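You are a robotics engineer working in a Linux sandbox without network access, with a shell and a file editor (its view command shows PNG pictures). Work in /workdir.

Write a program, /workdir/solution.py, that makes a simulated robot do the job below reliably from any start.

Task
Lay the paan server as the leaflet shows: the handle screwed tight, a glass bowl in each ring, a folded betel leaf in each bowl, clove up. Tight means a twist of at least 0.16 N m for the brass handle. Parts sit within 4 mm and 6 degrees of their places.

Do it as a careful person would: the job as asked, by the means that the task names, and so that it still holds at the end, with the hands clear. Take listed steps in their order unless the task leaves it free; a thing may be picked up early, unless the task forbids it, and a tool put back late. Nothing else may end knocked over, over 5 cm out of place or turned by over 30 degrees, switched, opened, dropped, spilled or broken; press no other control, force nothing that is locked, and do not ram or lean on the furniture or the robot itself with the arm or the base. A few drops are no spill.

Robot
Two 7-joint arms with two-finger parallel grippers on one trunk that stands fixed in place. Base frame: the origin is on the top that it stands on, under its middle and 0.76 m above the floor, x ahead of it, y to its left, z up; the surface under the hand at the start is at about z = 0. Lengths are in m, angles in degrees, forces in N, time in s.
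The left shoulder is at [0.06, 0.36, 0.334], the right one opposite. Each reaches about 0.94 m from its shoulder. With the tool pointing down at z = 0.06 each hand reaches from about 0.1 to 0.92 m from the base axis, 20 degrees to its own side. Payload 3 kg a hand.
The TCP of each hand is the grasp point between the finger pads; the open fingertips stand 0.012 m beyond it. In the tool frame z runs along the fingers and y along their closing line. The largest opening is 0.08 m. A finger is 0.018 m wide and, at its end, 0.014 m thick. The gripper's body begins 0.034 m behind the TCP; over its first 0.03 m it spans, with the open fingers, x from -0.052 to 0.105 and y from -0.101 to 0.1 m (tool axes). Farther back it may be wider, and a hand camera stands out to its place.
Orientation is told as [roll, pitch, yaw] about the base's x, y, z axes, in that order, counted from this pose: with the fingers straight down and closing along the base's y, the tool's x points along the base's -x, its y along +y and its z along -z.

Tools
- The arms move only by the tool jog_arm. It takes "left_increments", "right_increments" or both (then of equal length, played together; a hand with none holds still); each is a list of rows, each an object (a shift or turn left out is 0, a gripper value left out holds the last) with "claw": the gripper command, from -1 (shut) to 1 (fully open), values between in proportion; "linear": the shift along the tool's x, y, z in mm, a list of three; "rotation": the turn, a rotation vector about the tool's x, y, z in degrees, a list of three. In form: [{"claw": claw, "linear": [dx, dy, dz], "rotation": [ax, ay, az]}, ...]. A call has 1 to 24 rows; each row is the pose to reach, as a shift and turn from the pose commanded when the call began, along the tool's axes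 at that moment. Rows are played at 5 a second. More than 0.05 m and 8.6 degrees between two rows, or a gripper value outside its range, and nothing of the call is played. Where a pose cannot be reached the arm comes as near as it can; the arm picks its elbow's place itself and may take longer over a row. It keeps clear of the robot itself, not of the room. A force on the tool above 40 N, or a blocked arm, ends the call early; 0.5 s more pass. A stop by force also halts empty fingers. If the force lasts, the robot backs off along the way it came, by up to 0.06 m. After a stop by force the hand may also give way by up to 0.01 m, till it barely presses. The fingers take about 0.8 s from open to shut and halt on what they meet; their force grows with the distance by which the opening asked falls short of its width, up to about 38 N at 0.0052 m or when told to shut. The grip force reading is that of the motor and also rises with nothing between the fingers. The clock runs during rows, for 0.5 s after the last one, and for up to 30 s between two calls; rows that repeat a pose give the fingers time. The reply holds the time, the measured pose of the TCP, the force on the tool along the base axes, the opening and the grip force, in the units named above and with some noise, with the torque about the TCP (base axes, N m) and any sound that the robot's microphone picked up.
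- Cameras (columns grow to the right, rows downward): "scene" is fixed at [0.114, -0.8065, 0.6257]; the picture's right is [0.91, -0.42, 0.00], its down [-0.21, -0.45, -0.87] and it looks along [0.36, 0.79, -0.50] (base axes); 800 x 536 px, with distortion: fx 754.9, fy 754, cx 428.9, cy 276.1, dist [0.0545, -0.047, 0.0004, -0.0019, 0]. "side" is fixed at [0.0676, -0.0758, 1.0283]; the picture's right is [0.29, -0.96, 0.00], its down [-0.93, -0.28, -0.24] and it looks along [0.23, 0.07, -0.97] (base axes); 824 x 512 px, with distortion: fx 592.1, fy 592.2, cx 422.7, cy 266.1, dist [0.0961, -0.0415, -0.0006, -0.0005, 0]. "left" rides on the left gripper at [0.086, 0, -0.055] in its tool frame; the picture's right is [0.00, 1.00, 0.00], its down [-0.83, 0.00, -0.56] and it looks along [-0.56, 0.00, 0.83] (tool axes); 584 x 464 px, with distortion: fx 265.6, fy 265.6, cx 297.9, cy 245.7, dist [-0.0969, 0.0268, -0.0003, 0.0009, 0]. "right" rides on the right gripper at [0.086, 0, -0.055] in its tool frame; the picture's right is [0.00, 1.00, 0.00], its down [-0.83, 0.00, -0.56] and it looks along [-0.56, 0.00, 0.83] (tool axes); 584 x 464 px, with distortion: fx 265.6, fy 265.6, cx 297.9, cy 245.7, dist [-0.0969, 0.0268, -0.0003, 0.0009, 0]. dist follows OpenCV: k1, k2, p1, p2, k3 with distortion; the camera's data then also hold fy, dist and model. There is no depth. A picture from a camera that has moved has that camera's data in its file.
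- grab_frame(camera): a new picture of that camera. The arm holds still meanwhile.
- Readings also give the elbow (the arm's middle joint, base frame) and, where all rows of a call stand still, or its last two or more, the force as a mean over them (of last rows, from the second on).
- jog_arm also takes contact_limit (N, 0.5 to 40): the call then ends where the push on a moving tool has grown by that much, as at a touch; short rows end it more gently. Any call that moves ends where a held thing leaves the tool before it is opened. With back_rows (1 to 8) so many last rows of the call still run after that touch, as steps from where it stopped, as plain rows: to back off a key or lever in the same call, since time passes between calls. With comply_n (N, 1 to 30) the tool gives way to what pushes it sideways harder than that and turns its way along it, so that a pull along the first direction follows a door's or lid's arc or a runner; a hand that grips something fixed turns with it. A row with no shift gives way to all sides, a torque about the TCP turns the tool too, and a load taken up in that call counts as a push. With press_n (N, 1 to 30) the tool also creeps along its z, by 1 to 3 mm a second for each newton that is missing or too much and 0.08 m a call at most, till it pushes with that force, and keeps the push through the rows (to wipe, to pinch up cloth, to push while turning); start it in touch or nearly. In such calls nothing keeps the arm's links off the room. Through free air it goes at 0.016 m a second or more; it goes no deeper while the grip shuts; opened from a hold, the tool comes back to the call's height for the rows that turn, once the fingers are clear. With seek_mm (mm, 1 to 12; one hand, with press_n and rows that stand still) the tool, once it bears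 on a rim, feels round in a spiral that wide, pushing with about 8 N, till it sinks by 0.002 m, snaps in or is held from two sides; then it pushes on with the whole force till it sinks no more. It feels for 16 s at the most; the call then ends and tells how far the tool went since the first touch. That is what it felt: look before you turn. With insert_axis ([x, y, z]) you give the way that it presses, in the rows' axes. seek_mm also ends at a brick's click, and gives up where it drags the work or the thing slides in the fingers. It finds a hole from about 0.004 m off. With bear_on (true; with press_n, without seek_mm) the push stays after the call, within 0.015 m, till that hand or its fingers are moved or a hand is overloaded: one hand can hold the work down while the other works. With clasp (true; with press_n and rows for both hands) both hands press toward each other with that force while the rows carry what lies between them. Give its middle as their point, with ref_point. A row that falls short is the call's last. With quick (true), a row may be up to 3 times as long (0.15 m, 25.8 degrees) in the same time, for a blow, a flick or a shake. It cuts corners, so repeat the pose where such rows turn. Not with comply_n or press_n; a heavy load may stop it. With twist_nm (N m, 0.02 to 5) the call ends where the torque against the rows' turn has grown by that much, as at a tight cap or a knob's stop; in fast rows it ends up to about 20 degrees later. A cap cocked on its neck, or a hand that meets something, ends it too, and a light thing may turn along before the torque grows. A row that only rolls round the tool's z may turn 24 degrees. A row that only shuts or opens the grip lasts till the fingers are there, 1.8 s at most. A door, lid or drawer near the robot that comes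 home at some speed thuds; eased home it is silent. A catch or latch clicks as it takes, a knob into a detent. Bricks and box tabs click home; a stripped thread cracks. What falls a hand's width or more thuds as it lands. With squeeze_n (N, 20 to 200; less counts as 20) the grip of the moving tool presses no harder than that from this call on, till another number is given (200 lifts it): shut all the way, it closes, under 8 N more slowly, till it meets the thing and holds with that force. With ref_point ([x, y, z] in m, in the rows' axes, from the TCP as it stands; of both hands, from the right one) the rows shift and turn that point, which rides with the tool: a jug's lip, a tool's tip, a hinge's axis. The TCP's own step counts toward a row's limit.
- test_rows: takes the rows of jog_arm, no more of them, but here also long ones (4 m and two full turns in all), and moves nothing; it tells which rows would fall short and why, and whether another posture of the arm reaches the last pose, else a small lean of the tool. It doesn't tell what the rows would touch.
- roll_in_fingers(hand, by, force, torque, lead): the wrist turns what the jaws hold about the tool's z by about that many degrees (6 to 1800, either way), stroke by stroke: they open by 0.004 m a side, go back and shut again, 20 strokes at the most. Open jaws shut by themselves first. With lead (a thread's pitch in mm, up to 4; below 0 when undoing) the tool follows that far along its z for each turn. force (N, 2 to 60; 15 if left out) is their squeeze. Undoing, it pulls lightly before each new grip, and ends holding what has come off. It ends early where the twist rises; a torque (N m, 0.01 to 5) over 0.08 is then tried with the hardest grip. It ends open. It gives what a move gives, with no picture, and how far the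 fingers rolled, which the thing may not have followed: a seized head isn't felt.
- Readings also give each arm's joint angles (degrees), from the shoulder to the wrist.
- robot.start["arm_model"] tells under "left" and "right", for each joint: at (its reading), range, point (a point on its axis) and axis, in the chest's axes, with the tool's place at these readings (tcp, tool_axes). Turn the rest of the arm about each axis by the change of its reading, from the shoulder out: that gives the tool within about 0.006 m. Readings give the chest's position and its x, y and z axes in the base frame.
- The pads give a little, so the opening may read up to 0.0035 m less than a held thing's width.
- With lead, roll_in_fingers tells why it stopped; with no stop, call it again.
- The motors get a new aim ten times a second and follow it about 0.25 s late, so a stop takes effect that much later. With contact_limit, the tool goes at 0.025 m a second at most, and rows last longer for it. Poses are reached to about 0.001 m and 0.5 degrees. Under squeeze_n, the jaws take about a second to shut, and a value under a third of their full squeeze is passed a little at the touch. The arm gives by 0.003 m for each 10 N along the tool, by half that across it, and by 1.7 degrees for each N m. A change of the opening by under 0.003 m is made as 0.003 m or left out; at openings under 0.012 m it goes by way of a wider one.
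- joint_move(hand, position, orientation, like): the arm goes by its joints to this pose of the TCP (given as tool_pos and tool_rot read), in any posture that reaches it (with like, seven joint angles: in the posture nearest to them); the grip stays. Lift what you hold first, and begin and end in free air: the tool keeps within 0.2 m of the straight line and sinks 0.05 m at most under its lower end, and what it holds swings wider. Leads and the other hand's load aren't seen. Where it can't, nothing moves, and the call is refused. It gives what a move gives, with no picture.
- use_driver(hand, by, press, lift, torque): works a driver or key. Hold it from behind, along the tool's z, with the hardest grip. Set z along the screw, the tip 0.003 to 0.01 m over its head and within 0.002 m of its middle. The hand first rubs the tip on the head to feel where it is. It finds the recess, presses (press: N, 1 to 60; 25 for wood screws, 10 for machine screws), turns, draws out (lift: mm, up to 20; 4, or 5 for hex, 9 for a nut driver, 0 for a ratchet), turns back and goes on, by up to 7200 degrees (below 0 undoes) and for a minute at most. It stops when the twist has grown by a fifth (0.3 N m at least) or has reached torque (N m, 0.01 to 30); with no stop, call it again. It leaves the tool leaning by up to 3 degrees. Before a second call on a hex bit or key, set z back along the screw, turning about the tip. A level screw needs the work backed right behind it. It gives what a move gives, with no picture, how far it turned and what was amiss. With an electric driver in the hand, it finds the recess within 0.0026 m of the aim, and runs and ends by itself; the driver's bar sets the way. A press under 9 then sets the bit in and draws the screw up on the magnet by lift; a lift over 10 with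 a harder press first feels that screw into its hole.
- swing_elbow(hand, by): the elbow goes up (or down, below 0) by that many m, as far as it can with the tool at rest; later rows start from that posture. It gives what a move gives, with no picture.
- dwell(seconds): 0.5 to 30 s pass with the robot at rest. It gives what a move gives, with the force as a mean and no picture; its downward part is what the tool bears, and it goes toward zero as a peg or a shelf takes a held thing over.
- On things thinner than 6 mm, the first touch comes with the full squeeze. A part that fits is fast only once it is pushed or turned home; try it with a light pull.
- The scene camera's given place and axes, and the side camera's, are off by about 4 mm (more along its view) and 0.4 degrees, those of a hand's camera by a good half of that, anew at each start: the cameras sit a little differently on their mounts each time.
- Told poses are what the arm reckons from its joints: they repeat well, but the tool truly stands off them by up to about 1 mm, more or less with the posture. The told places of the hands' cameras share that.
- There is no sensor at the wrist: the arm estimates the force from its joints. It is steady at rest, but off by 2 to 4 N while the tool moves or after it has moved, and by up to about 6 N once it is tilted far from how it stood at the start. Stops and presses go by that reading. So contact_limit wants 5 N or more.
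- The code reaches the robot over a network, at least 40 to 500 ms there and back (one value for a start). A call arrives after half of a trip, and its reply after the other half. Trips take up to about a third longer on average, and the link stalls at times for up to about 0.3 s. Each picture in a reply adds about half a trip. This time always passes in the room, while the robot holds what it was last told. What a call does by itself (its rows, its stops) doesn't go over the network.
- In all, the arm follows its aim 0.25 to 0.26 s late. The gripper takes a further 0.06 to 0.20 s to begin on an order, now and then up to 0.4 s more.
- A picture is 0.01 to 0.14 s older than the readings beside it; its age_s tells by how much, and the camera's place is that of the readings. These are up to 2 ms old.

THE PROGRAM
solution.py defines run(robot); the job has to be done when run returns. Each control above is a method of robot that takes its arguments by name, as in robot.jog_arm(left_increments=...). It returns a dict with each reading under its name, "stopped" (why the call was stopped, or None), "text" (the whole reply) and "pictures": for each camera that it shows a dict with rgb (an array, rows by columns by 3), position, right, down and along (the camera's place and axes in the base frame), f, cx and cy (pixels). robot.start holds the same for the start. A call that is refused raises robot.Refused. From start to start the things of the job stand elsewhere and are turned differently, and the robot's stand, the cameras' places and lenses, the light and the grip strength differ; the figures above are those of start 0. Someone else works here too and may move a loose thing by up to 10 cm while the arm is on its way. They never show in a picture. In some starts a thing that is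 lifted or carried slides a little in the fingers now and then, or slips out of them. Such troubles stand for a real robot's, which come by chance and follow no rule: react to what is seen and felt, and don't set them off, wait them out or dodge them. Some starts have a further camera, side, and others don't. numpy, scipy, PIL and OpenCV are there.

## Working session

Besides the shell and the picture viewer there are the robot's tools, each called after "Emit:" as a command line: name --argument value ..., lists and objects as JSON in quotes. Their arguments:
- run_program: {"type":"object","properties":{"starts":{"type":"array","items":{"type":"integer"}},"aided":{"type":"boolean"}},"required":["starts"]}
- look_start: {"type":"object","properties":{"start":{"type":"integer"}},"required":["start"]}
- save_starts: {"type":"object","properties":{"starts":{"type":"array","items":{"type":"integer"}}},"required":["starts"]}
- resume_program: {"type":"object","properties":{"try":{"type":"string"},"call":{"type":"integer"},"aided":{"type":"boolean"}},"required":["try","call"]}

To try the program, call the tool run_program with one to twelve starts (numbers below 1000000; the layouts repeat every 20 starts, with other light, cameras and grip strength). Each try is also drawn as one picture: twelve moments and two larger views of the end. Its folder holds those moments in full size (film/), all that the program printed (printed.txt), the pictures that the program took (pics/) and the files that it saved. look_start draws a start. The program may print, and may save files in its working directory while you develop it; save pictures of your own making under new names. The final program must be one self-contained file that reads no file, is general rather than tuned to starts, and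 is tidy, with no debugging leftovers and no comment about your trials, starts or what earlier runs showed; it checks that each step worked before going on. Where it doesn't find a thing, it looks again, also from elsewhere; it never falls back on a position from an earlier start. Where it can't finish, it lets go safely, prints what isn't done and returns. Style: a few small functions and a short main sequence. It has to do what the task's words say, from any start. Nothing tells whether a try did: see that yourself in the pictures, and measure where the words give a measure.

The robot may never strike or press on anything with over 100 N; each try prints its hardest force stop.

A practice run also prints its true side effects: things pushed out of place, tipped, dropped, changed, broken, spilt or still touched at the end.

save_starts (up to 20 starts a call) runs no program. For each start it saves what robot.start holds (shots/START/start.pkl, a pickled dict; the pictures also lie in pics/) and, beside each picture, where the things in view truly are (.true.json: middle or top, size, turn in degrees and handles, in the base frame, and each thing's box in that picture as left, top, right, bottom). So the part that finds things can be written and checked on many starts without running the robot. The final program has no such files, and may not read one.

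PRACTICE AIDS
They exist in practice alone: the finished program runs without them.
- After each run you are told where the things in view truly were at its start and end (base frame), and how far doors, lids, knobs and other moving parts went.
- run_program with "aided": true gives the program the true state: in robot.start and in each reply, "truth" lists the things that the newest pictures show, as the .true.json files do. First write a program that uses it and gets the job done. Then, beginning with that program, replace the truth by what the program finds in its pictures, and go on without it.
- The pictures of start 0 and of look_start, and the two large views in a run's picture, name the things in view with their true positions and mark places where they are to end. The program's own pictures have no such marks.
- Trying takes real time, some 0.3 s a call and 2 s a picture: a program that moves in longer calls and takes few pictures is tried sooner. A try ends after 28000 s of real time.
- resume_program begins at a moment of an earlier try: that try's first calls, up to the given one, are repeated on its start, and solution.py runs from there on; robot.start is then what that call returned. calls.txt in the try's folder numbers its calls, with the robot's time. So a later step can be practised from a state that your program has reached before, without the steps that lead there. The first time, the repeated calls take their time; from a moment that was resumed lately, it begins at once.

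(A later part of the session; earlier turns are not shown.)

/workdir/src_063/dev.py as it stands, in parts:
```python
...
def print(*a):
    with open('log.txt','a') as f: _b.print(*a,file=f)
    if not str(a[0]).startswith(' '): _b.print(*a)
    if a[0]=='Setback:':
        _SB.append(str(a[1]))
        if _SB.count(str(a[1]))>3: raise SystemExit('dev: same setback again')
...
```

View /workdir/runs/063_start161/film.png

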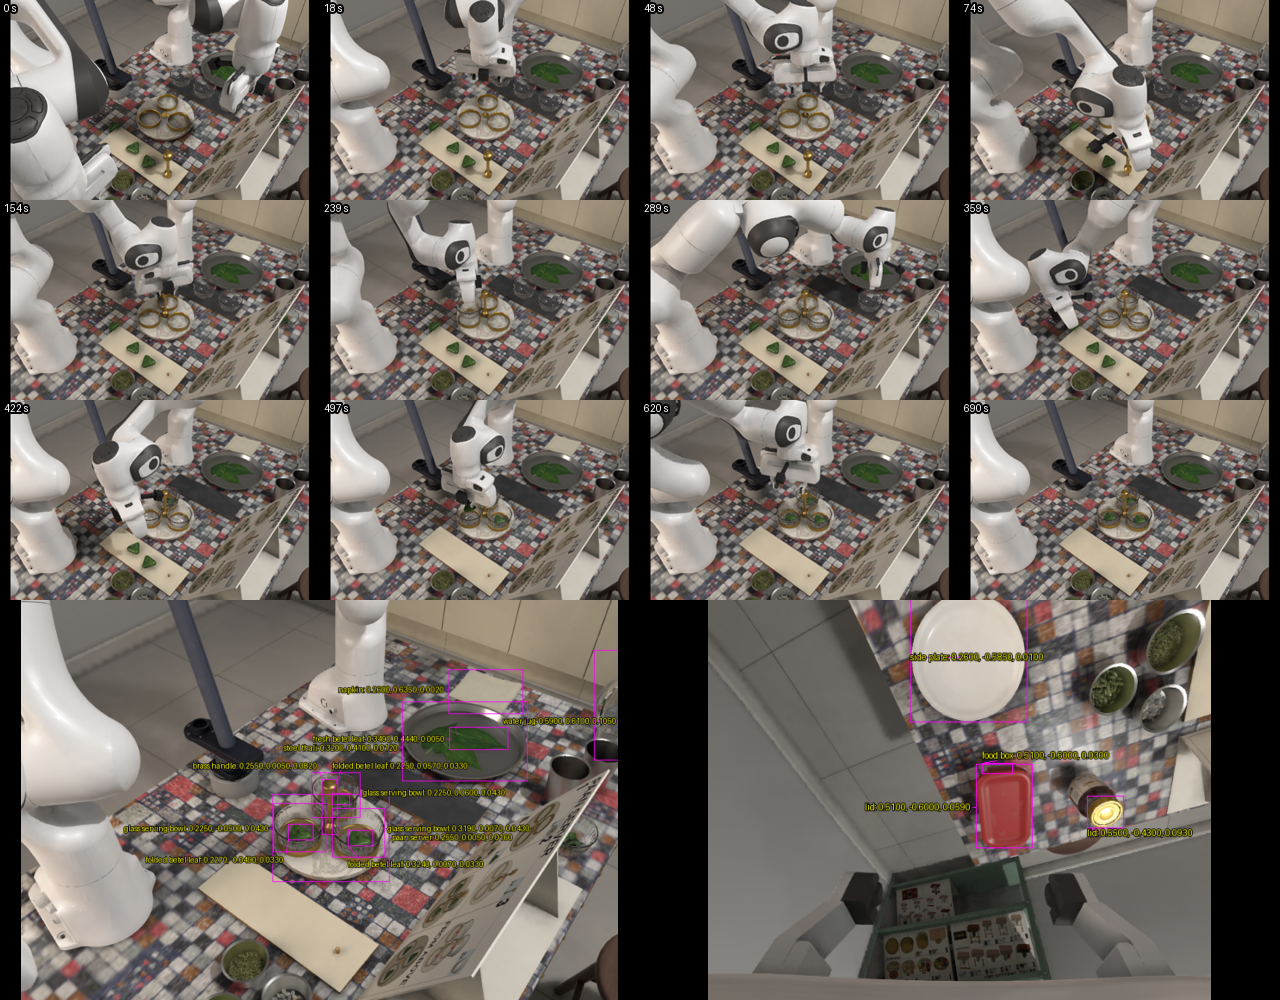

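View /workdir/runs/063_start171/film.png

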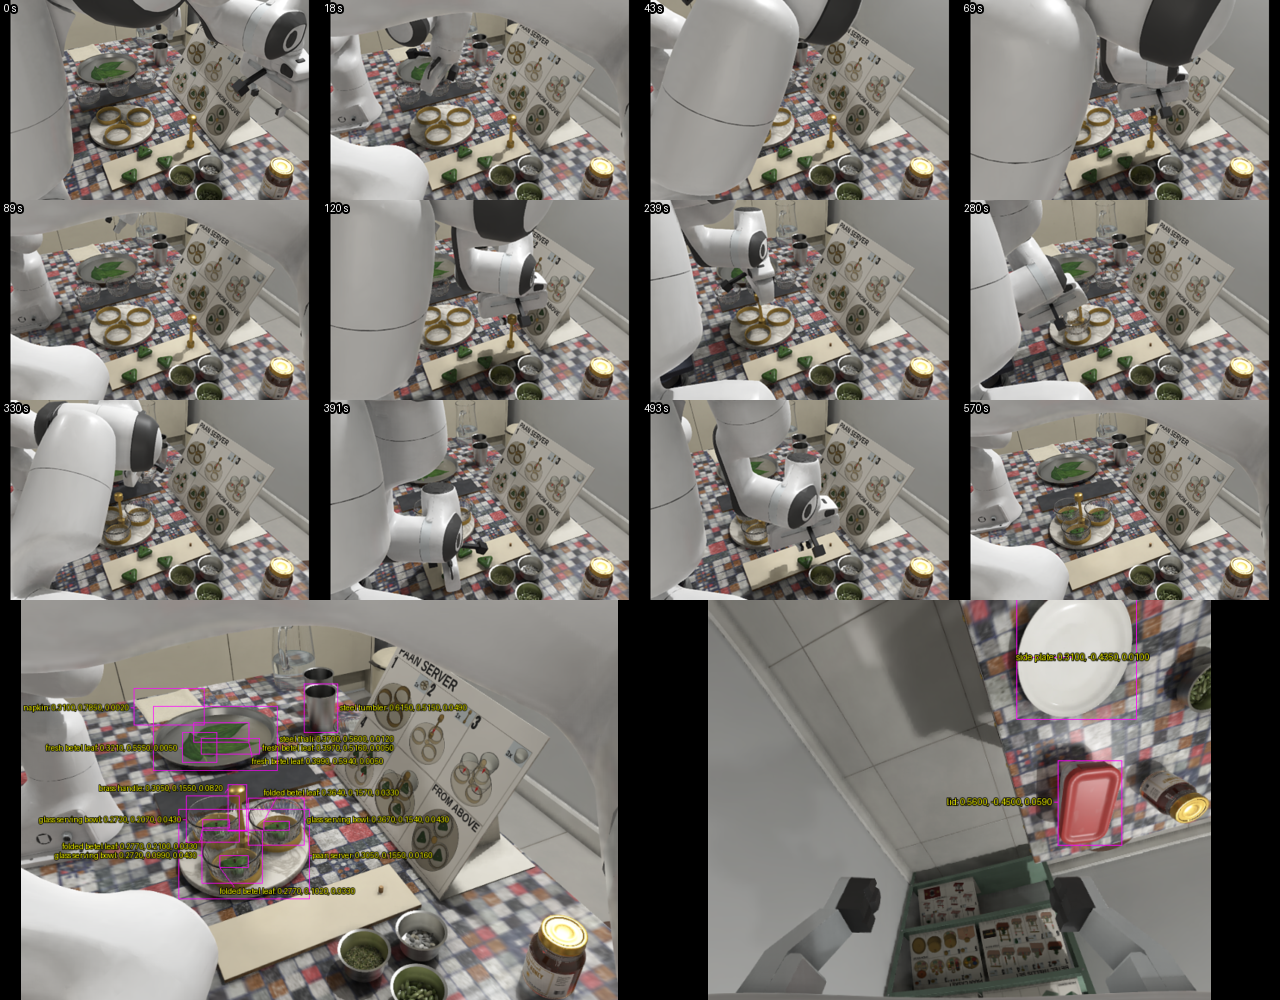

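```bash
cd /workdir && cat > probe.py <<'E'
def run(robot):
    s=robot.start
    for k,v in s.items():
        if k.startswith(('clock','stopped')) or k.endswith(('_force','tool_pos')): print(k,v)
E
cp probe.py solution.py
```

```text
(no output)
```

Emit:
resume_program --try "063_start161" --call 133

```text
start 161: the program ran to its end; ended at 310 s after 0 calls; force stops 0; side effects: none; picture: runs/064_start161/film.png
truly, at the start (base frame, m): paan server middle [0.255, 0.005, 0.016], turned -90.0 degrees; glass serving bowl middle [0.187, 0.2, 0.035], turned -90.0 degrees; folded betel leaf middle [0.13, -0.153, 0.015], turned 174.0 degrees; glass serving bowl middle [0.305, 0.2, 0.035], turned -50.0 degrees; folded betel leaf middle [0.269, -0.183, 0.02], turned -18.0 degrees; glass serving bowl middle [0.423, 0.2, 0.035], turned -10.0 degrees; folded betel leaf middle [0.344, -0.192, 0.02], turned 29.0 degrees; brass handle middle [0.42, -0.188, 0.071], turned -90.0 degrees; leaflet middle [0.593, -0.03, 0.133], turned -90.0 degrees; lid middle [0.55, -0.43, 0.093], turned -102.0 degrees; lid middle [0.51, -0.6, 0.059], turned -12.0 degrees; honey jar middle [0.55, -0.43, 0.048], turned -102.0 degrees; steel cup of cardamom pods middle [0.365, -0.385, 0.02], turned -90.0 degrees; steel cup of rock sugar middle [0.42, -0.305, 0.02], turned -90.0 degrees; side plate middle [0.26, -0.585, 0.01], turned -90.0 degrees; steel cup of fennel seeds middle [0.33, -0.3, 0.02], turned -90.0 degrees
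truly, at the end (base frame, m): paan server middle [0.255, 0.005, 0.016], turned -90.0 degrees; glass serving bowl middle [0.225, -0.05, 0.043], turned -165.0 degrees; folded betel leaf middle [0.13, -0.153, 0.015], turned 174.0 degrees; glass serving bowl middle [0.319, 0.007, 0.043], turned -64.0 degrees; folded betel leaf middle [0.269, -0.183, 0.02], turned -18.0 degrees; glass serving bowl middle [0.225, 0.06, 0.043], turned -68.0 degrees; folded betel leaf middle [0.344, -0.192, 0.02], turned 29.0 degrees; brass handle middle [0.255, 0.005, 0.082], turned -49.0 degrees; bowl board middle [0.305, 0.2, 0.004], turned -90.0 degrees; fresh betel leaf middle [0.347, 0.366, 0.005], its own corners [[0.309, 0.405, 0.005], [0.295, 0.356, 0.006], [0.352, 0.34, 0.005], [0.366, 0.387, 0.004]], 100% lying open; leaf board middle [0.305, -0.188, 0.01], turned -90.0 degrees; fresh betel leaf middle [0.271, 0.405, 0.005], its own corners [[0.247, 0.348, 0.004], [0.305, 0.354, 0.005], [0.275, 0.47, 0.004], [0.271, 0.47, 0.004]], 100% lying open; steel thali middle [0.32, 0.41, 0.012], turned -90.0 degrees; leaflet middle [0.593, -0.03, 0.133], turned -90.0 degrees; napkin middle [0.26, 0.635, 0.002], its own corners [[0.183, 0.703, 0.001], [0.182, 0.697, 0.002], [0.187, 0.698, 0.003], [0.189, 0.7, 0.004]], 27% lying open; fresh betel leaf middle [0.349, 0.444, 0.005], its own corners [[0.291, 0.461, 0.004], [0.306, 0.402, 0.006], [0.362, 0.412, 0.005], [0.345, 0.479, 0.004]], 100% lying open
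stopped None
clock 309.8
left_tool_pos [0.3403, 0.6193, 0.3599]
left_force [-1.4, 2.3, -1.7]
left_grasp_force 0.1
right_tool_pos [0.2466, 0.097, 0.1068]
right_force [-0.9, 0.5, -1.2]
right_grasp_force 0.1
```

```bash
cd /workdir && cp sol_063.py solution.py; grep -h "stop .*above\|exceed\|overload\|blocked" runs/0[3-6]*/log.txt | cut -c1-200 | head; grep -h "^   stop" runs/0[3-6]*/log.txt | sed 's/.*hand)://; s/ rows .*//' | sort | uniq -c
```

```text
   stop 125 stopped in row 7 (right hand): the arm was blocked rows 8 from [0.4831, 0.3085, 0.0823] [0.8, -1.1, -0.6] to [0.4879, 0.3092, 0.0705] [0.6, 0.0, -0.9] 0.0302 0.1
   stop 126 stopped in row 5 (right hand): the arm was blocked rows 5 from [0.4879, 0.3092, 0.0705] [0.6, 0.0, -0.9] to [0.4893, 0.3123, 0.0696] [0.8, -0.4, -2.4] 0.0302 0.0
   stop 127 stopped in row 5 (right hand): the arm was blocked rows 5 from [0.4893, 0.3123, 0.0696] [0.8, -0.4, -2.4] to [0.4912, 0.3111, 0.0676] [0.7, 0.3, -3.0] 0.0302 0.1
   stop 63 stopped in row 7 (right hand): the arm was blocked rows 12 from [0.1701, 0.072, 0.0718] [-1.4, -0.5, 0.9] to [0.1712, 0.0713, 0.0531] [-1.3, -0.2, 1.5] 0.0 31.4
      1  it sank and bears a
      4  the arm was blocked
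    270  the force on the t
    104  the force on the to
     12  the force on the too
     12  the held thing left
     25  the held thing left 
```

```bash
cd /workdir && cmp solution.py sol_063.py && echo same && wc -l solution.py && ls -t | head -30
```

```text
same
1382 solution.py
solution.py
runs
probe.py
t40.py
src_063
sol_063.py
__pycache__
e10.py
e9.py
t39.py
v
t38.py
t37.py
t36.py
sol_053.py
src_stroke
src
t35.py
t34.py
src_042
t11.py
src_038
sol_038.py
sol_038_dev.py
t33.py
src_033
src_v1
shots
pics
start0
```

```bash
cd /workdir && ls -t runs | head -20; d=$(ls -d runs/*161* | head -5); echo $d; for x in $d; do ls $x; done
```

```text
064_start161
063_start162
063_start163
063_start161
063_start164
063_start167
063_start171
063_start168
063_start170
063_start166
063_start165
063_start169
063_start160
062_start153
061_start153
060_start152
059_start152
058_start152
057_start152
056_start152
runs/063_start161 runs/064_start161
calls.txt
film
film.png
pics
printed.txt
solution.py
calls.txt
film
film.png
pics
printed.txt
solution.py
```

```bash
cd /workdir && cat probe.py; sed -n 1,400p solution.py
```

```text
def run(robot):
    s=robot.start
    for k,v in s.items():
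        if k.startswith(('clock','stopped')) or k.endswith(('_force','tool_pos')): print(k,v)
"""Lay the paan server: screw on the handle, seat three bowls, put a leaf in each.

Lengths are in m and angles in degrees. A pose is a 4 x 4 matrix in the base frame;
a part's own frame has its origin under its middle and z along its upright axis.
"""
import contextlib
import copy
import heapq
import itertools
from collections import namedtuple

import cv2
import numpy as np
from scipy import ndimage
from scipy.optimize import least_squares
from scipy.spatial.transform import Rotation

# Sizes of the things.
BOARD_TOP = 0.008
PLATE_RADIUS, PLATE_TOP = 0.112, 0.016
RING_SPREAD, RING_RADIUS, RING_FOOT, RING_TOP = 0.063, 0.0426, 0.018, 0.0323
THREAD_TOP, HANDLE_SEAT, THREAD_PITCH_MM = 0.024, 0.019, 1.25
HANDLE_LENGTH, KNOB_MIDDLE = 0.125, 0.112
RIM_RADIUS, RIM_HEIGHT, BOWL_SLANT, BOWL_FLOOR = 0.0462, 0.053, 12.5, 0.006
CUP_RADIUS, CUP_HEIGHT = 0.035, 0.04
LEAF_WAIST, LEAF_TOP, CLOVE_HEAD = 0.0115, 0.019, 0.0225

# The hand: its axes when it points down, and its camera in the tool frame.
DOWN = np.diag([-1.0, 1.0, -1.0])
HAND_LENGTH, WRIST_OFFSET = 0.207, 0.088
SHUT = 0.0015  # no part is thinner
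GENTLE = 6.0  # the squeeze, in N, that a leaf bears
CAMERA_AT = np.array([0.086, 0.0, -0.055])
CAMERA_ALONG = np.array([-0.563, 0.0, 0.826])


class Setback(Exception):
    """A step did not work; the scene has to be looked at again."""


class NoGrip(Setback):
    """A part can't be taken as it lies."""


def succeeds(action, *arguments):
    try:
        action(*arguments)
    except Setback as setback:
        print("Setback:", setback)
        return False
    return True


# ---------------------------------------------------------------- geometry

def turn(yaw=0.0, pitch=0.0, roll=0.0):
    return Rotation.from_euler("xyz", [roll, pitch, yaw], degrees=True).as_matrix()


def frame(place=(0, 0, 0), axes=np.eye(3)):
    pose = np.eye(4)
    pose[:3, :3], pose[:3, 3] = axes, place
    return pose


def tool(place, yaw=0.0, pitch=0.0, roll=0.0):
    return frame(place, turn(yaw, pitch, roll) @ DOWN)


def nudge(values):
    """The small motion given by a shift in mm and a rotation vector."""
    values = np.asarray(values, float)
    return frame(values[:3] / 1000, cv2.Rodrigues(np.radians(values[3:]))[0])


def inverse(pose):
    return np.linalg.inv(pose)


def carried(pose, points):
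    return np.asarray(points) @ pose[:3, :3].T + pose[:3, 3]


def raised(pose, by):
    return frame(pose[:3, 3] + [0, 0, by], pose[:3, :3])


def at_least(pose, height):
    return raised(pose, max(0.0, height - pose[2, 3]))


def backed(pose, height):
    """A tool pose drawn back along its fingers, but not too flatly, till it is that high."""
    slant = -pose[:2, 2] / max(-pose[2, 2], 2 * np.linalg.norm(pose[:2, 2]))
    return frame(np.r_[slant, 1] * max(0.0, height - pose[2, 3])) @ pose


def wrap(angle, period=360):
    return (angle + period / 2) % period - period / 2


def bearing(vector):
    return np.degrees(np.arctan2(vector[1], vector[0]))


def tilt(pose):
    return np.degrees(np.arccos(np.clip(pose[2, 2], -1, 1)))


def apart(a, b):
    """The level distance between two poses."""
    return np.linalg.norm(a[:2, 3] - b[:2, 3])


def gap(a, b):
    """The distance and the angle between two poses."""
    cosine = (np.trace(a[:3, :3].T @ b[:3, :3]) - 1) / 2
    return np.linalg.norm(a[:3, 3] - b[:3, 3]), np.degrees(np.arccos(np.clip(cosine, -1, 1)))


def close(a, b, distance, angle):
    return bool(np.all(np.array(gap(a, b)) <= [distance, angle]))


def circle(radius, height=0.0, count=24):
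    angles = np.arange(count) * 2 * np.pi / count
    return np.c_[radius * np.cos(angles), radius * np.sin(angles), np.full(count, height)]


def block(xs, ys, zs, step=0.012):
    """Points over the faces of a box."""
    sides = [np.linspace(a, b, int(abs(b - a) / step) + 2) for a, b in (xs, ys, zs)]
    points = np.array(list(itertools.product(*sides)))
    ends = np.array([xs, ys, zs]).T
    return points[(np.isclose(points, ends[0]) | np.isclose(points, ends[1])).any(1)]


def ring_seats(server):
    """The three places of the bowls, with x pointing away from the handle."""
    seat = frame([RING_SPREAD, 0, PLATE_TOP])
    return [server @ frame(axes=turn(yaw)) @ seat for yaw in (0, 120, 240)]


def aimed(point, distance, yaw, pitch):
    """The tool pose whose camera looks at a point from that far away."""
    axes = turn(yaw, pitch) @ DOWN
    return frame(point - axes @ (CAMERA_AT + distance * CAMERA_ALONG), axes)


# ---------------------------------------------------------------- shapes

Shape = namedtuple("Shape", "colour pieces")  # convex pieces, each given by points on it


def lathe(*profile, count=32):
    return np.vstack([circle(radius, height, count) for radius, height in profile])


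def pillow(*levels):
    """A stack of rounded triangles, each by its height, its corners' reach and their rounding."""
    ways = circle(1, 0, 36) @ turn(5)
    corners = circle(1, 0, 3)[np.argmax(ways @ circle(1, 0, 3).T, 1)]
    return np.vstack([corners * (reach - rounding) + ways * rounding + [0, 0, height]
                      for height, reach, rounding in levels])


def finger(opening):
    """The corners of a finger's convex pieces, in the tool frame."""
    sections = [(0.012, 0.009, 0, 0.014), (-0.009, 0.010, 0, 0.017), (-0.034, 0.012, 0.002, 0.031)]
    corners = [[(x, opening / 2 + y, z) for x in (-half, half) for y in (inner, outer)]
               for z, half, inner, outer in sections]
    return [np.array(a + b) for a, b in zip(corners, corners[1:])]


RING = lathe((RING_RADIUS, RING_FOOT - PLATE_TOP), (RING_RADIUS, RING_TOP - PLATE_TOP), count=48)
SERVER = Shape("brass", [carried(seat, RING) for seat in ring_seats(np.eye(4))])
HANDLE = Shape("brass", [
    lathe((0.0116, 0), (0.0117, 0.0165), (0.005, 0.022)),
    lathe((0.005, 0.022), (0.0036, 0.097)),
    lathe((0.0036, 0.097), (0.0135, 0.1022), (0.0136, 0.1215), (0.006, HANDLE_LENGTH))])
BOWL = Shape("shade", [circle(RIM_RADIUS, RIM_HEIGHT, 120)])
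LEAF = Shape("green", [pillow(
    (0.0037, 0.0172, 0.0049), (0.0052, 0.0219, 0.0067), (0.0087, 0.025, 0.0074),
    (0.0121, 0.0253, 0.0083), (0.0153, 0.0246, 0.0075), (0.0183, 0.02, 0.0046)) @ turn(1.6)])
HAND = np.vstack([block((-0.02, 0.02), (-0.101, 0.101), (-0.11, -0.034)),
                  block((-0.052, 0.106), (-0.016, 0.016), (-0.09, -0.046)),
                  lathe(*[(0.05, -back) for back in np.arange(0.11, 0.28, 0.04)], count=12)])
WRIST = lathe((0.03, -0.055), (0.055, -0.03), (0.062, 0), (0.045, 0.045), count=12)


def finger_points(opening):
    """Points along the edges of both fingers, in the tool frame."""
    one = np.vstack([np.linspace(piece[:4], piece[4:], 4).reshape(-1, 3) for piece in finger(opening)])
    return np.r_[one, one * [1, -1, 1]]


def knob_grip(lean):
    """A hold on the handle's knob."""
    return Grip(tool([0, 0, KNOB_MIDDLE], 0, lean) @ frame([0, 0, -abs(lean) / 15000]), abs(lean) / 10)


def wall_grip(side, lean):
    """A hold on a bowl's wall, with the one or the other finger inside."""
    upright = tool([0, -0.0435 * side, 0.043], 0, 0, BOWL_SLANT * side)
    return Grip(upright @ frame(axes=turn(0, lean)), abs(lean) / 5)


def clove_grip(yaw, lean):
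    """A pinch on the clove's head. Fingers that lean take it near their corner, which keeps them off the leaf."""
    sine, cosine = np.sin(np.radians(lean)), np.cos(np.radians(lean))
    aside = np.sign(lean) * 0.009 - (0.0044 - 0.0033 * cosine) / sine if lean else 0.0
    grip = tool([0, 0, CLOVE_HEAD], yaw, lean) @ frame([aside, 0, -0.0087])
    back = 0.47 * lean * (abs(lean) > 30)  # a bowl has no room for all of a steep lean; the leaf settles by itself
    settle = frame([0, 0, 0.0003 * abs(back)], turn(yaw, -back) @ turn(-yaw))
    return Grip(grip, abs(lean) / 10, settle)


def side_grip(yaw, lean, roll, back):
    """A light hold on a leaf's corner and the side across from it. The leaf is let go tilted back by so much."""
    settle = frame([0, 0, LEAF_WAIST + 0.0003 * back], turn(yaw, -back * np.sign(lean)) @ turn(-yaw))
    return Grip(tool([0.004, 0, LEAF_WAIST], yaw, lean, roll) @ frame([0, 0, -0.008]),
                abs(lean) / 30 + abs(roll) / 10 + back / 15, settle @ frame([0, 0, -LEAF_WAIST]))


# How each kind of part is handled.
#   grips: tool poses in the part's frame, each with a cost and with the part's pose, from its place, when let go
#   turns: yaws that leave it looking the same; openings: to go round it, to hold it and to let it go
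#   lift: its height over its place for a last look
#   play: how far it may move in the fingers, in mm along and degrees about the tool's axes, if at all
#   posts: upright cylinders about points of its axis that enclose it (height, radius, half length)
Grip = namedtuple("Grip", "pose cost settle", defaults=(0.0, np.eye(4)))
Kind = namedtuple("Kind", "name shape grips turns openings lift play posts")
HANDLES = Kind("handle", HANDLE, [knob_grip(lean) for lean in range(-99, 100, 11)],
               range(0, 360, 10), (0.04, 0.0, 0.045), 0.04, (2, 0.7, 6, 1, 4, 1),
               [(0.008, 0.012, 0.008), (0.112, 0.014, 0.013)] + [(h / 100, 0.006, 0.006) for h in range(2, 10)])
BOWLS = Kind("bowl", BOWL, [wall_grip(side, lean) for side in (1, -1) for lean in range(-30, 31, 15)],
             range(0, 360, 15), (0.03, 0.0, 0.024), 0.035, (0.7, 0.4, 6, 1, 1.3, 0.7),
             [(0.008, 0.037, 0.008), (0.026, 0.044, 0.01), (0.045, 0.048, 0.009)])
LEAVES = Kind("leaf", LEAF,
              [clove_grip(yaw, lean) for yaw in range(0, 120, 10) for lean in range(-66, 67, 11)],
              (0, 120, 240), (0.013, 0.00485, 0.013), 0.058, None, [(0.012, 0.025, 0.012)])
AWKWARD_LEAVES = LEAVES._replace(
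    grips=[side_grip(yaw, lean, roll, back) for yaw in (90, -90) for lean in range(-150, 151, 10)
           for roll in range(-18, 19, 6) for back in (0, 30, 55, 72) if back <= abs(lean) <= back + 70],
    openings=(0.049, 0.0375, 0.049), lift=0.03)
LEAF_PLACE = frame([0, 0, BOWL_FLOOR], turn(30))  # from a ring's seat, turned as in the leaflet
OVERTURNED = frame([0, 0, 2 * LEAF_WAIST], turn(roll=180))
OVER_ALL = 0.18  # a height at which the empty hand clears the handle
SURVEY_HEIGHT = 0.33  # one at which it clears the leaflet too
LIFT = 0.03  # how far a part is raised before it is carried
SAG = 0.012  # how far it may slide down in the fingers on its way
HOVER = 0.047  # the hand's height over a grip for a last look


# ---------------------------------------------------------------- pictures

class View:
    """A picture from a hand's camera, with maps of its brass, its green and what the hand hides."""

    def __init__(self, picture, arm):
        self.arm, self.tool = arm, arm.pose
        axes = Rotation.from_matrix(np.c_[picture["right"], picture["down"], picture["along"]])
        self.told = frame(picture["position"], axes.as_matrix())
        self.focal = np.array([picture["f"], picture.get("fy", picture["f"])])
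        self.middle = np.array([picture["cx"], picture["cy"]])
        self.distortion = np.array(picture.get("dist", np.zeros(5)), float)
        rgb = cv2.GaussianBlur(picture["rgb"].astype(np.float32), (0, 0), 0.6)
        red, green, blue = cv2.split(rgb / self.cast(rgb))
        bright = np.maximum(red, green) + 12
        warm, yellow = (red - green) / bright, (green - blue) / bright
        hue, strength = np.degrees(np.arctan2(warm, yellow)), np.hypot(warm, yellow)
        self.shade = np.log(green + 20)
        self.green = np.clip((-warm - 0.25 * np.abs(yellow)) / 0.17, 0, 1)
        self.brass = np.clip((strength - 0.08) / 0.26, 0, 1) * np.exp(-((hue - 23) / 17) ** 4)
        self.free = np.ones(rgb.shape[:2], np.float32)
        for side in (-1, 1):
            for piece in finger(arm.opening):
                self.paint(self.free, carried(self.tool, piece * [1, side, 1]), 0)
        self.free[int(self.project(carried(self.tool, [0.02, 0, -0.034]))[1]):] = 0
        self.free = cv2.erode(self.free, np.ones((11, 11)), borderValue=0)

    @staticmethod
    def cast(rgb):
        """The tint that the picture gives to grey things."""
        colours = rgb[::4, ::4].reshape(-1, 3) + 1
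        colours = colours / colours.mean(1, keepdims=True)
        tint = np.median(rgb[-12:].reshape(-1, 3) + 1, 0)
        tint /= tint.mean()
        for _ in range(4):
            weights = np.exp(-((colours - tint) ** 2).sum(1) / 0.005) + 1e-9
            tint = np.average(colours, 0, weights)
        return tint.astype(np.float32)

    @property
    def pose(self):
        return self.told @ self.arm.mount

    def project(self, points):
        pose = self.pose
        local = (np.asarray(points) - pose[:3, 3]) @ pose[:3, :3]
        x, y = np.moveaxis(np.clip(local[..., :2] / np.maximum(local[..., 2:], 1e-3), -3, 3), -1, 0)
        k1, k2, p1, p2, k3 = self.distortion
        r = x * x + y * y
        gain = 1 + r * (k1 + r * (k2 + r * k3)) + 2 * (p1 * y + p2 * x)
        gain = np.where(r < 2.5, gain, 1)
        return np.stack([x * gain + p2 * r, y * gain + p1 * r], -1) * self.focal + self.middle

    def on_level(self, pixels, height):
        """Where the rays through these pixels meet a level."""
        plain = (np.reshape(pixels, (-1, 1, 2)) - self.middle) / self.focal
        plain = cv2.undistortPoints(plain, np.eye(3), self.distortion)[:, 0]
        pose = self.pose
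        rays = np.c_[plain, np.ones(len(plain))] @ pose[:3, :3].T
        return pose[:3, 3] + rays * (height - pose[2, 3]) / np.minimum(rays[:, 2:], -1e-3)

    def sample(self, image, pixels):
        pixels = np.asarray(pixels, np.float32)
        rows = pixels.reshape(-1, pixels.shape[-2], 2)
        return cv2.remap(image, rows, None, cv2.INTER_LINEAR).reshape(pixels.shape[:-1])

    def shows(self, points):
        return self.sample(self.free, self.project(points)) > 0.99

    def scale(self, point):
        """Pixels for each metre at that place."""
        return self.focal[0] / max((point - self.pose[:3, 3]) @ self.pose[:3, 2], 0.02)

    def paint(self, image, points, value):
        cv2.fillConvexPoly(image, cv2.convexHull(np.rint(self.project(points)).astype(np.int32)), value)

    def without(self, server):
        """The same view with the server's own brass left out, so that the handle stands clear of it."""
        other = copy.copy(self)
        other.free = self.free.copy()
        other.paint(other.free, carried(server, circle(0.016, RING_FOOT)), 0)
        for ring in SERVER.pieces:
            for foot, top in zip(*np.split(self.project(carried(server, ring)).astype(int), 2)):
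                cv2.line(other.free, foot.tolist(), top.tolist(), 0, 10)
        return other


# ---------------------------------------------------------------- fitting shapes to pictures

UPRIGHT = (30, 30, 0, 0, 0, 30)  # how far a pose may be off: in mm along, in degrees about x, y, z
LYING = (30, 30, 8, 15, 15, 40)
Fit = namedtuple("Fit", "pose match")


def square_to(loop):
    """Unit vectors across a closed line of pixels."""
    across = (np.roll(loop, -1, 0) - np.roll(loop, 1, 0))[:, ::-1] * [1, -1]
    return across / (np.linalg.norm(across, axis=1, keepdims=True) + 1e-9)


def outline(view, shape, pose, count=60):
    """The shape's points on its visible silhouette, their pixels and the ways out from there."""
    covered, parts = np.zeros_like(view.free), []
    for piece in shape.pieces:
        pixels = view.project(carried(pose, piece))
        order = cv2.convexHull(pixels.astype(np.float32), returnPoints=False)[:, 0]
        loop = np.c_[piece, pixels][np.r_[order, order[0]]]
        walked = np.r_[0, np.cumsum(np.linalg.norm(np.diff(loop[:, 3:], axis=0), axis=1))]
        stops = np.linspace(0, walked[-1], count, endpoint=False)
        even = np.array([np.interp(stops, walked, column) for column in loop.T]).T
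        parts.append(np.c_[even, square_to(even[:, 3:])])
        view.paint(covered, carried(pose, piece), 1)
    points, pixels, out = np.split(np.vstack(parts), [3, 5], 1)
    keep = (view.sample(covered, pixels + 2.5 * out) < 0.5) & (view.sample(view.free, pixels) > 0.99)
    return points[keep], pixels[keep], out[keep]


def edges(view, shape, pose, reach):
    """Pair the silhouette with the places near it where the shape's colour ends."""
    points, pixels, out = outline(view, shape, pose)
    if not len(points):
        return points, pixels, out, np.zeros(0, bool)
    span = 3 + reach * view.scale(carried(pose, points.mean(0)))
    steps = np.arange(-span - 2, span + 2, 0.5)
    lines = pixels[:, None] + steps[:, None] * out[:, None]
    colour, shade = view.sample(getattr(view, shape.colour), lines), view.sample(view.shade, lines)
    fall = np.maximum(colour[:, :-8] - colour[:, 8:], 0)
    sharp = np.abs(shade[:, 3:-5] - shade[:, 5:-3]) + np.maximum(colour[:, 3:-5] - colour[:, 5:-3], 0)
    steps = steps[4:-4]
    weights = (fall * sharp * np.exp(-0.5 * (steps / span) ** 2)) ** 2 + 1e-12
    weights *= np.abs(steps - steps[weights.argmax(1), None]) <= 1.5
    shift = weights @ steps / weights.sum(1)
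    return points, pixels + shift[:, None] * out, out, (weights * fall).sum(1) > 0.25 * weights.sum(1)


def rim_edges(view, shape, pose, reach):
    """Pair a glass rim with the thin dark line near it."""
    points = shape.pieces[0]
    pixels = view.project(carried(pose, points))
    out, scale = square_to(pixels), np.array([view.scale(point) for point in carried(pose, points)])
    steps = np.arange(-reach - 0.005, reach + 0.005, 0.0004)
    lines = pixels[:, None] + steps[:, None] * (scale[:, None] * out)[:, None]
    by_hand = carried(inverse(view.tool) @ pose, points)
    free = (view.sample(view.free, pixels) > 0.99) | np.all(np.abs(by_hand - [0.03, 0, 0]) < [0.018, 0.04, 0.03], 1)
    shade = view.sample(view.shade, lines)
    free &= view.sample(view.brass, lines).min(1) < 0.6
```

```bash
cd /workdir && cat runs/063_start161/printed.txt; echo; cut -c1-220 runs/063_start161/calls.txt | head -170
```

```text
The server is laid.

1 0.1 s test_rows
2 1.2 s jog_arm
3 1.4 s test_rows
4 2.2 s jog_arm
5 2.4 s test_rows
6 4.8 s jog_arm
7 5.7 s jog_arm
8 5.8 s test_rows
9 8.4 s jog_arm
10 8.6 s grab_frame
11 8.9 s test_rows
12 11.3 s jog_arm
13 11.4 s grab_frame
14 12.1 s test_rows
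15 15.1 s jog_arm
16 15.2 s grab_frame
17 15.5 s test_rows
18 18.4 s jog_arm
19 18.5 s grab_frame
20 18.8 s test_rows
21 21.7 s jog_arm
22 21.8 s grab_frame
23 22.3 s test_rows
24 27.6 s jog_arm
25 28.4 s jog_arm
26 30.1 s joint_move
27 30.3 s test_rows
28 34.4 s jog_arm
29 35.2 s jog_arm
30 35.4 s grab_frame
31 35.6 s test_rows
32 37.3 s jog_arm
33 37.5 s grab_frame
34 38.2 s test_rows
35 41.0 s jog_arm
36 41.1 s grab_frame
37 41.4 s test_rows
38 44.3 s jog_arm
39 44.5 s grab_frame
40 44.7 s test_rows
41 47.6 s jog_arm
42 47.8 s grab_frame
43 61.8 s test_rows
44 62.0 s test_rows
45 65.1 s jog_arm
46 66.3 s jog_arm
47 66.5 s grab_frame
48 67.8 s jog_arm
49 70.1 s jog_arm
50 71.4 s jog_arm
51 72.6 s dwell
52 74.3 s jog_arm
53 74.4 s grab_frame
54 74.8 s test_rows
55 78.7 s jog_arm
56 79.5 s jog_arm
57 79.7 s grab_frame
58 80.0 s test_rows
59 80.8 s jog_arm
60 83.9 s jog_arm
61 85.1 s jog_arm
62 85.3 s test_rows
63 86.7 s jog_arm
64 86.9 s grab_frame
65 90.1 s jog_arm
66 154.5 s roll_in_fingers
67 200.1 s roll_in_fingers
68 213.1 s roll_in_fingers
69 215.3 s jog_arm
70 215.5 s grab_frame
71 219.2 s test_rows
72 219.4 s test_rows
73 221.4 s jog_arm
74 225.4 s jog_arm
75 225.6 s grab_frame
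76 227.0 s jog_arm
77 229.2 s jog_arm
78 230.5 s jog_arm
79 231.8 s dwell
80 233.4 s jog_arm
81 233.6 s grab_frame
82 234.2 s test_rows
83 238.9 s jog_arm
84 239.8 s jog_arm
85 239.9 s grab_frame
86 240.5 s test_rows
87 241.3 s jog_arm
88 244.1 s jog_arm
89 245.2 s jog_arm
90 246.8 s jog_arm
91 247.0 s grab_frame
92 249.7 s test_rows
93 249.9 s test_rows
94 255.4 s jog_arm
95 259.4 s jog_arm
96 259.6 s grab_frame
97 260.9 s jog_arm
98 263.2 s jog_arm
99 264.4 s jog_arm
100 265.7 s dwell
101 267.4 s jog_arm
102 267.5 s grab_frame
103 267.8 s test_rows
104 270.9 s jog_arm
105 271.8 s jog_arm
106 271.9 s grab_frame
107 272.5 s test_rows
108 273.4 s jog_arm
109 276.2 s jog_arm
110 277.3 s jog_arm
111 279.0 s jog_arm
112 279.1 s grab_frame
113 281.6 s test_rows
114 281.8 s test_rows
115 284.6 s jog_arm
116 288.7 s jog_arm
117 288.9 s grab_frame
118 290.2 s jog_arm
119 292.4 s jog_arm
120 293.7 s jog_arm
121 294.9 s dwell
122 296.6 s jog_arm
123 296.8 s grab_frame
124 297.3 s test_rows
125 301.6 s jog_arm
126 302.4 s jog_arm
127 302.6 s grab_frame
128 303.1 s test_rows
129 304.0 s jog_arm
130 306.9 s jog_arm
131 307.9 s jog_arm
132 309.6 s jog_arm
133 309.8 s grab_frame
134 310.1 s test_rows
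135 315.6 s jog_arm
136 316.8 s jog_arm
137 317.0 s grab_frame
138 317.3 s test_rows
139 321.6 s jog_arm
140 321.7 s grab_frame
141 322.2 s test_rows
142 327.7 s jog_arm
143 328.6 s jog_arm
144 330.2 s joint_move
145 330.4 s test_rows
146 335.9 s jog_arm
147 337.4 s jog_arm
148 339.4 s jog_arm
149 339.6 s grab_frame
150 339.9 s test_rows
151 343.8 s jog_arm
152 345.6 s jog_arm
153 345.8 s grab_frame
154 348.8 s test_rows
155 349.0 s test_rows
156 350.8 s jog_arm
157 355.5 s jog_arm
158 355.6 s grab_frame
159 356.9 s jog_arm
160 359.2 s jog_arm
161 360.2 s jog_arm
162 361.5 s dwell
163 362.9 s jog_arm
164 364.3 s jog_arm
165 365.6 s dwell
166 366.9 s jog_arm
167 368.2 s jog_arm
168 369.5 s dwell
169 370.5 s jog_arm
170 372.3 s jog_arm
```

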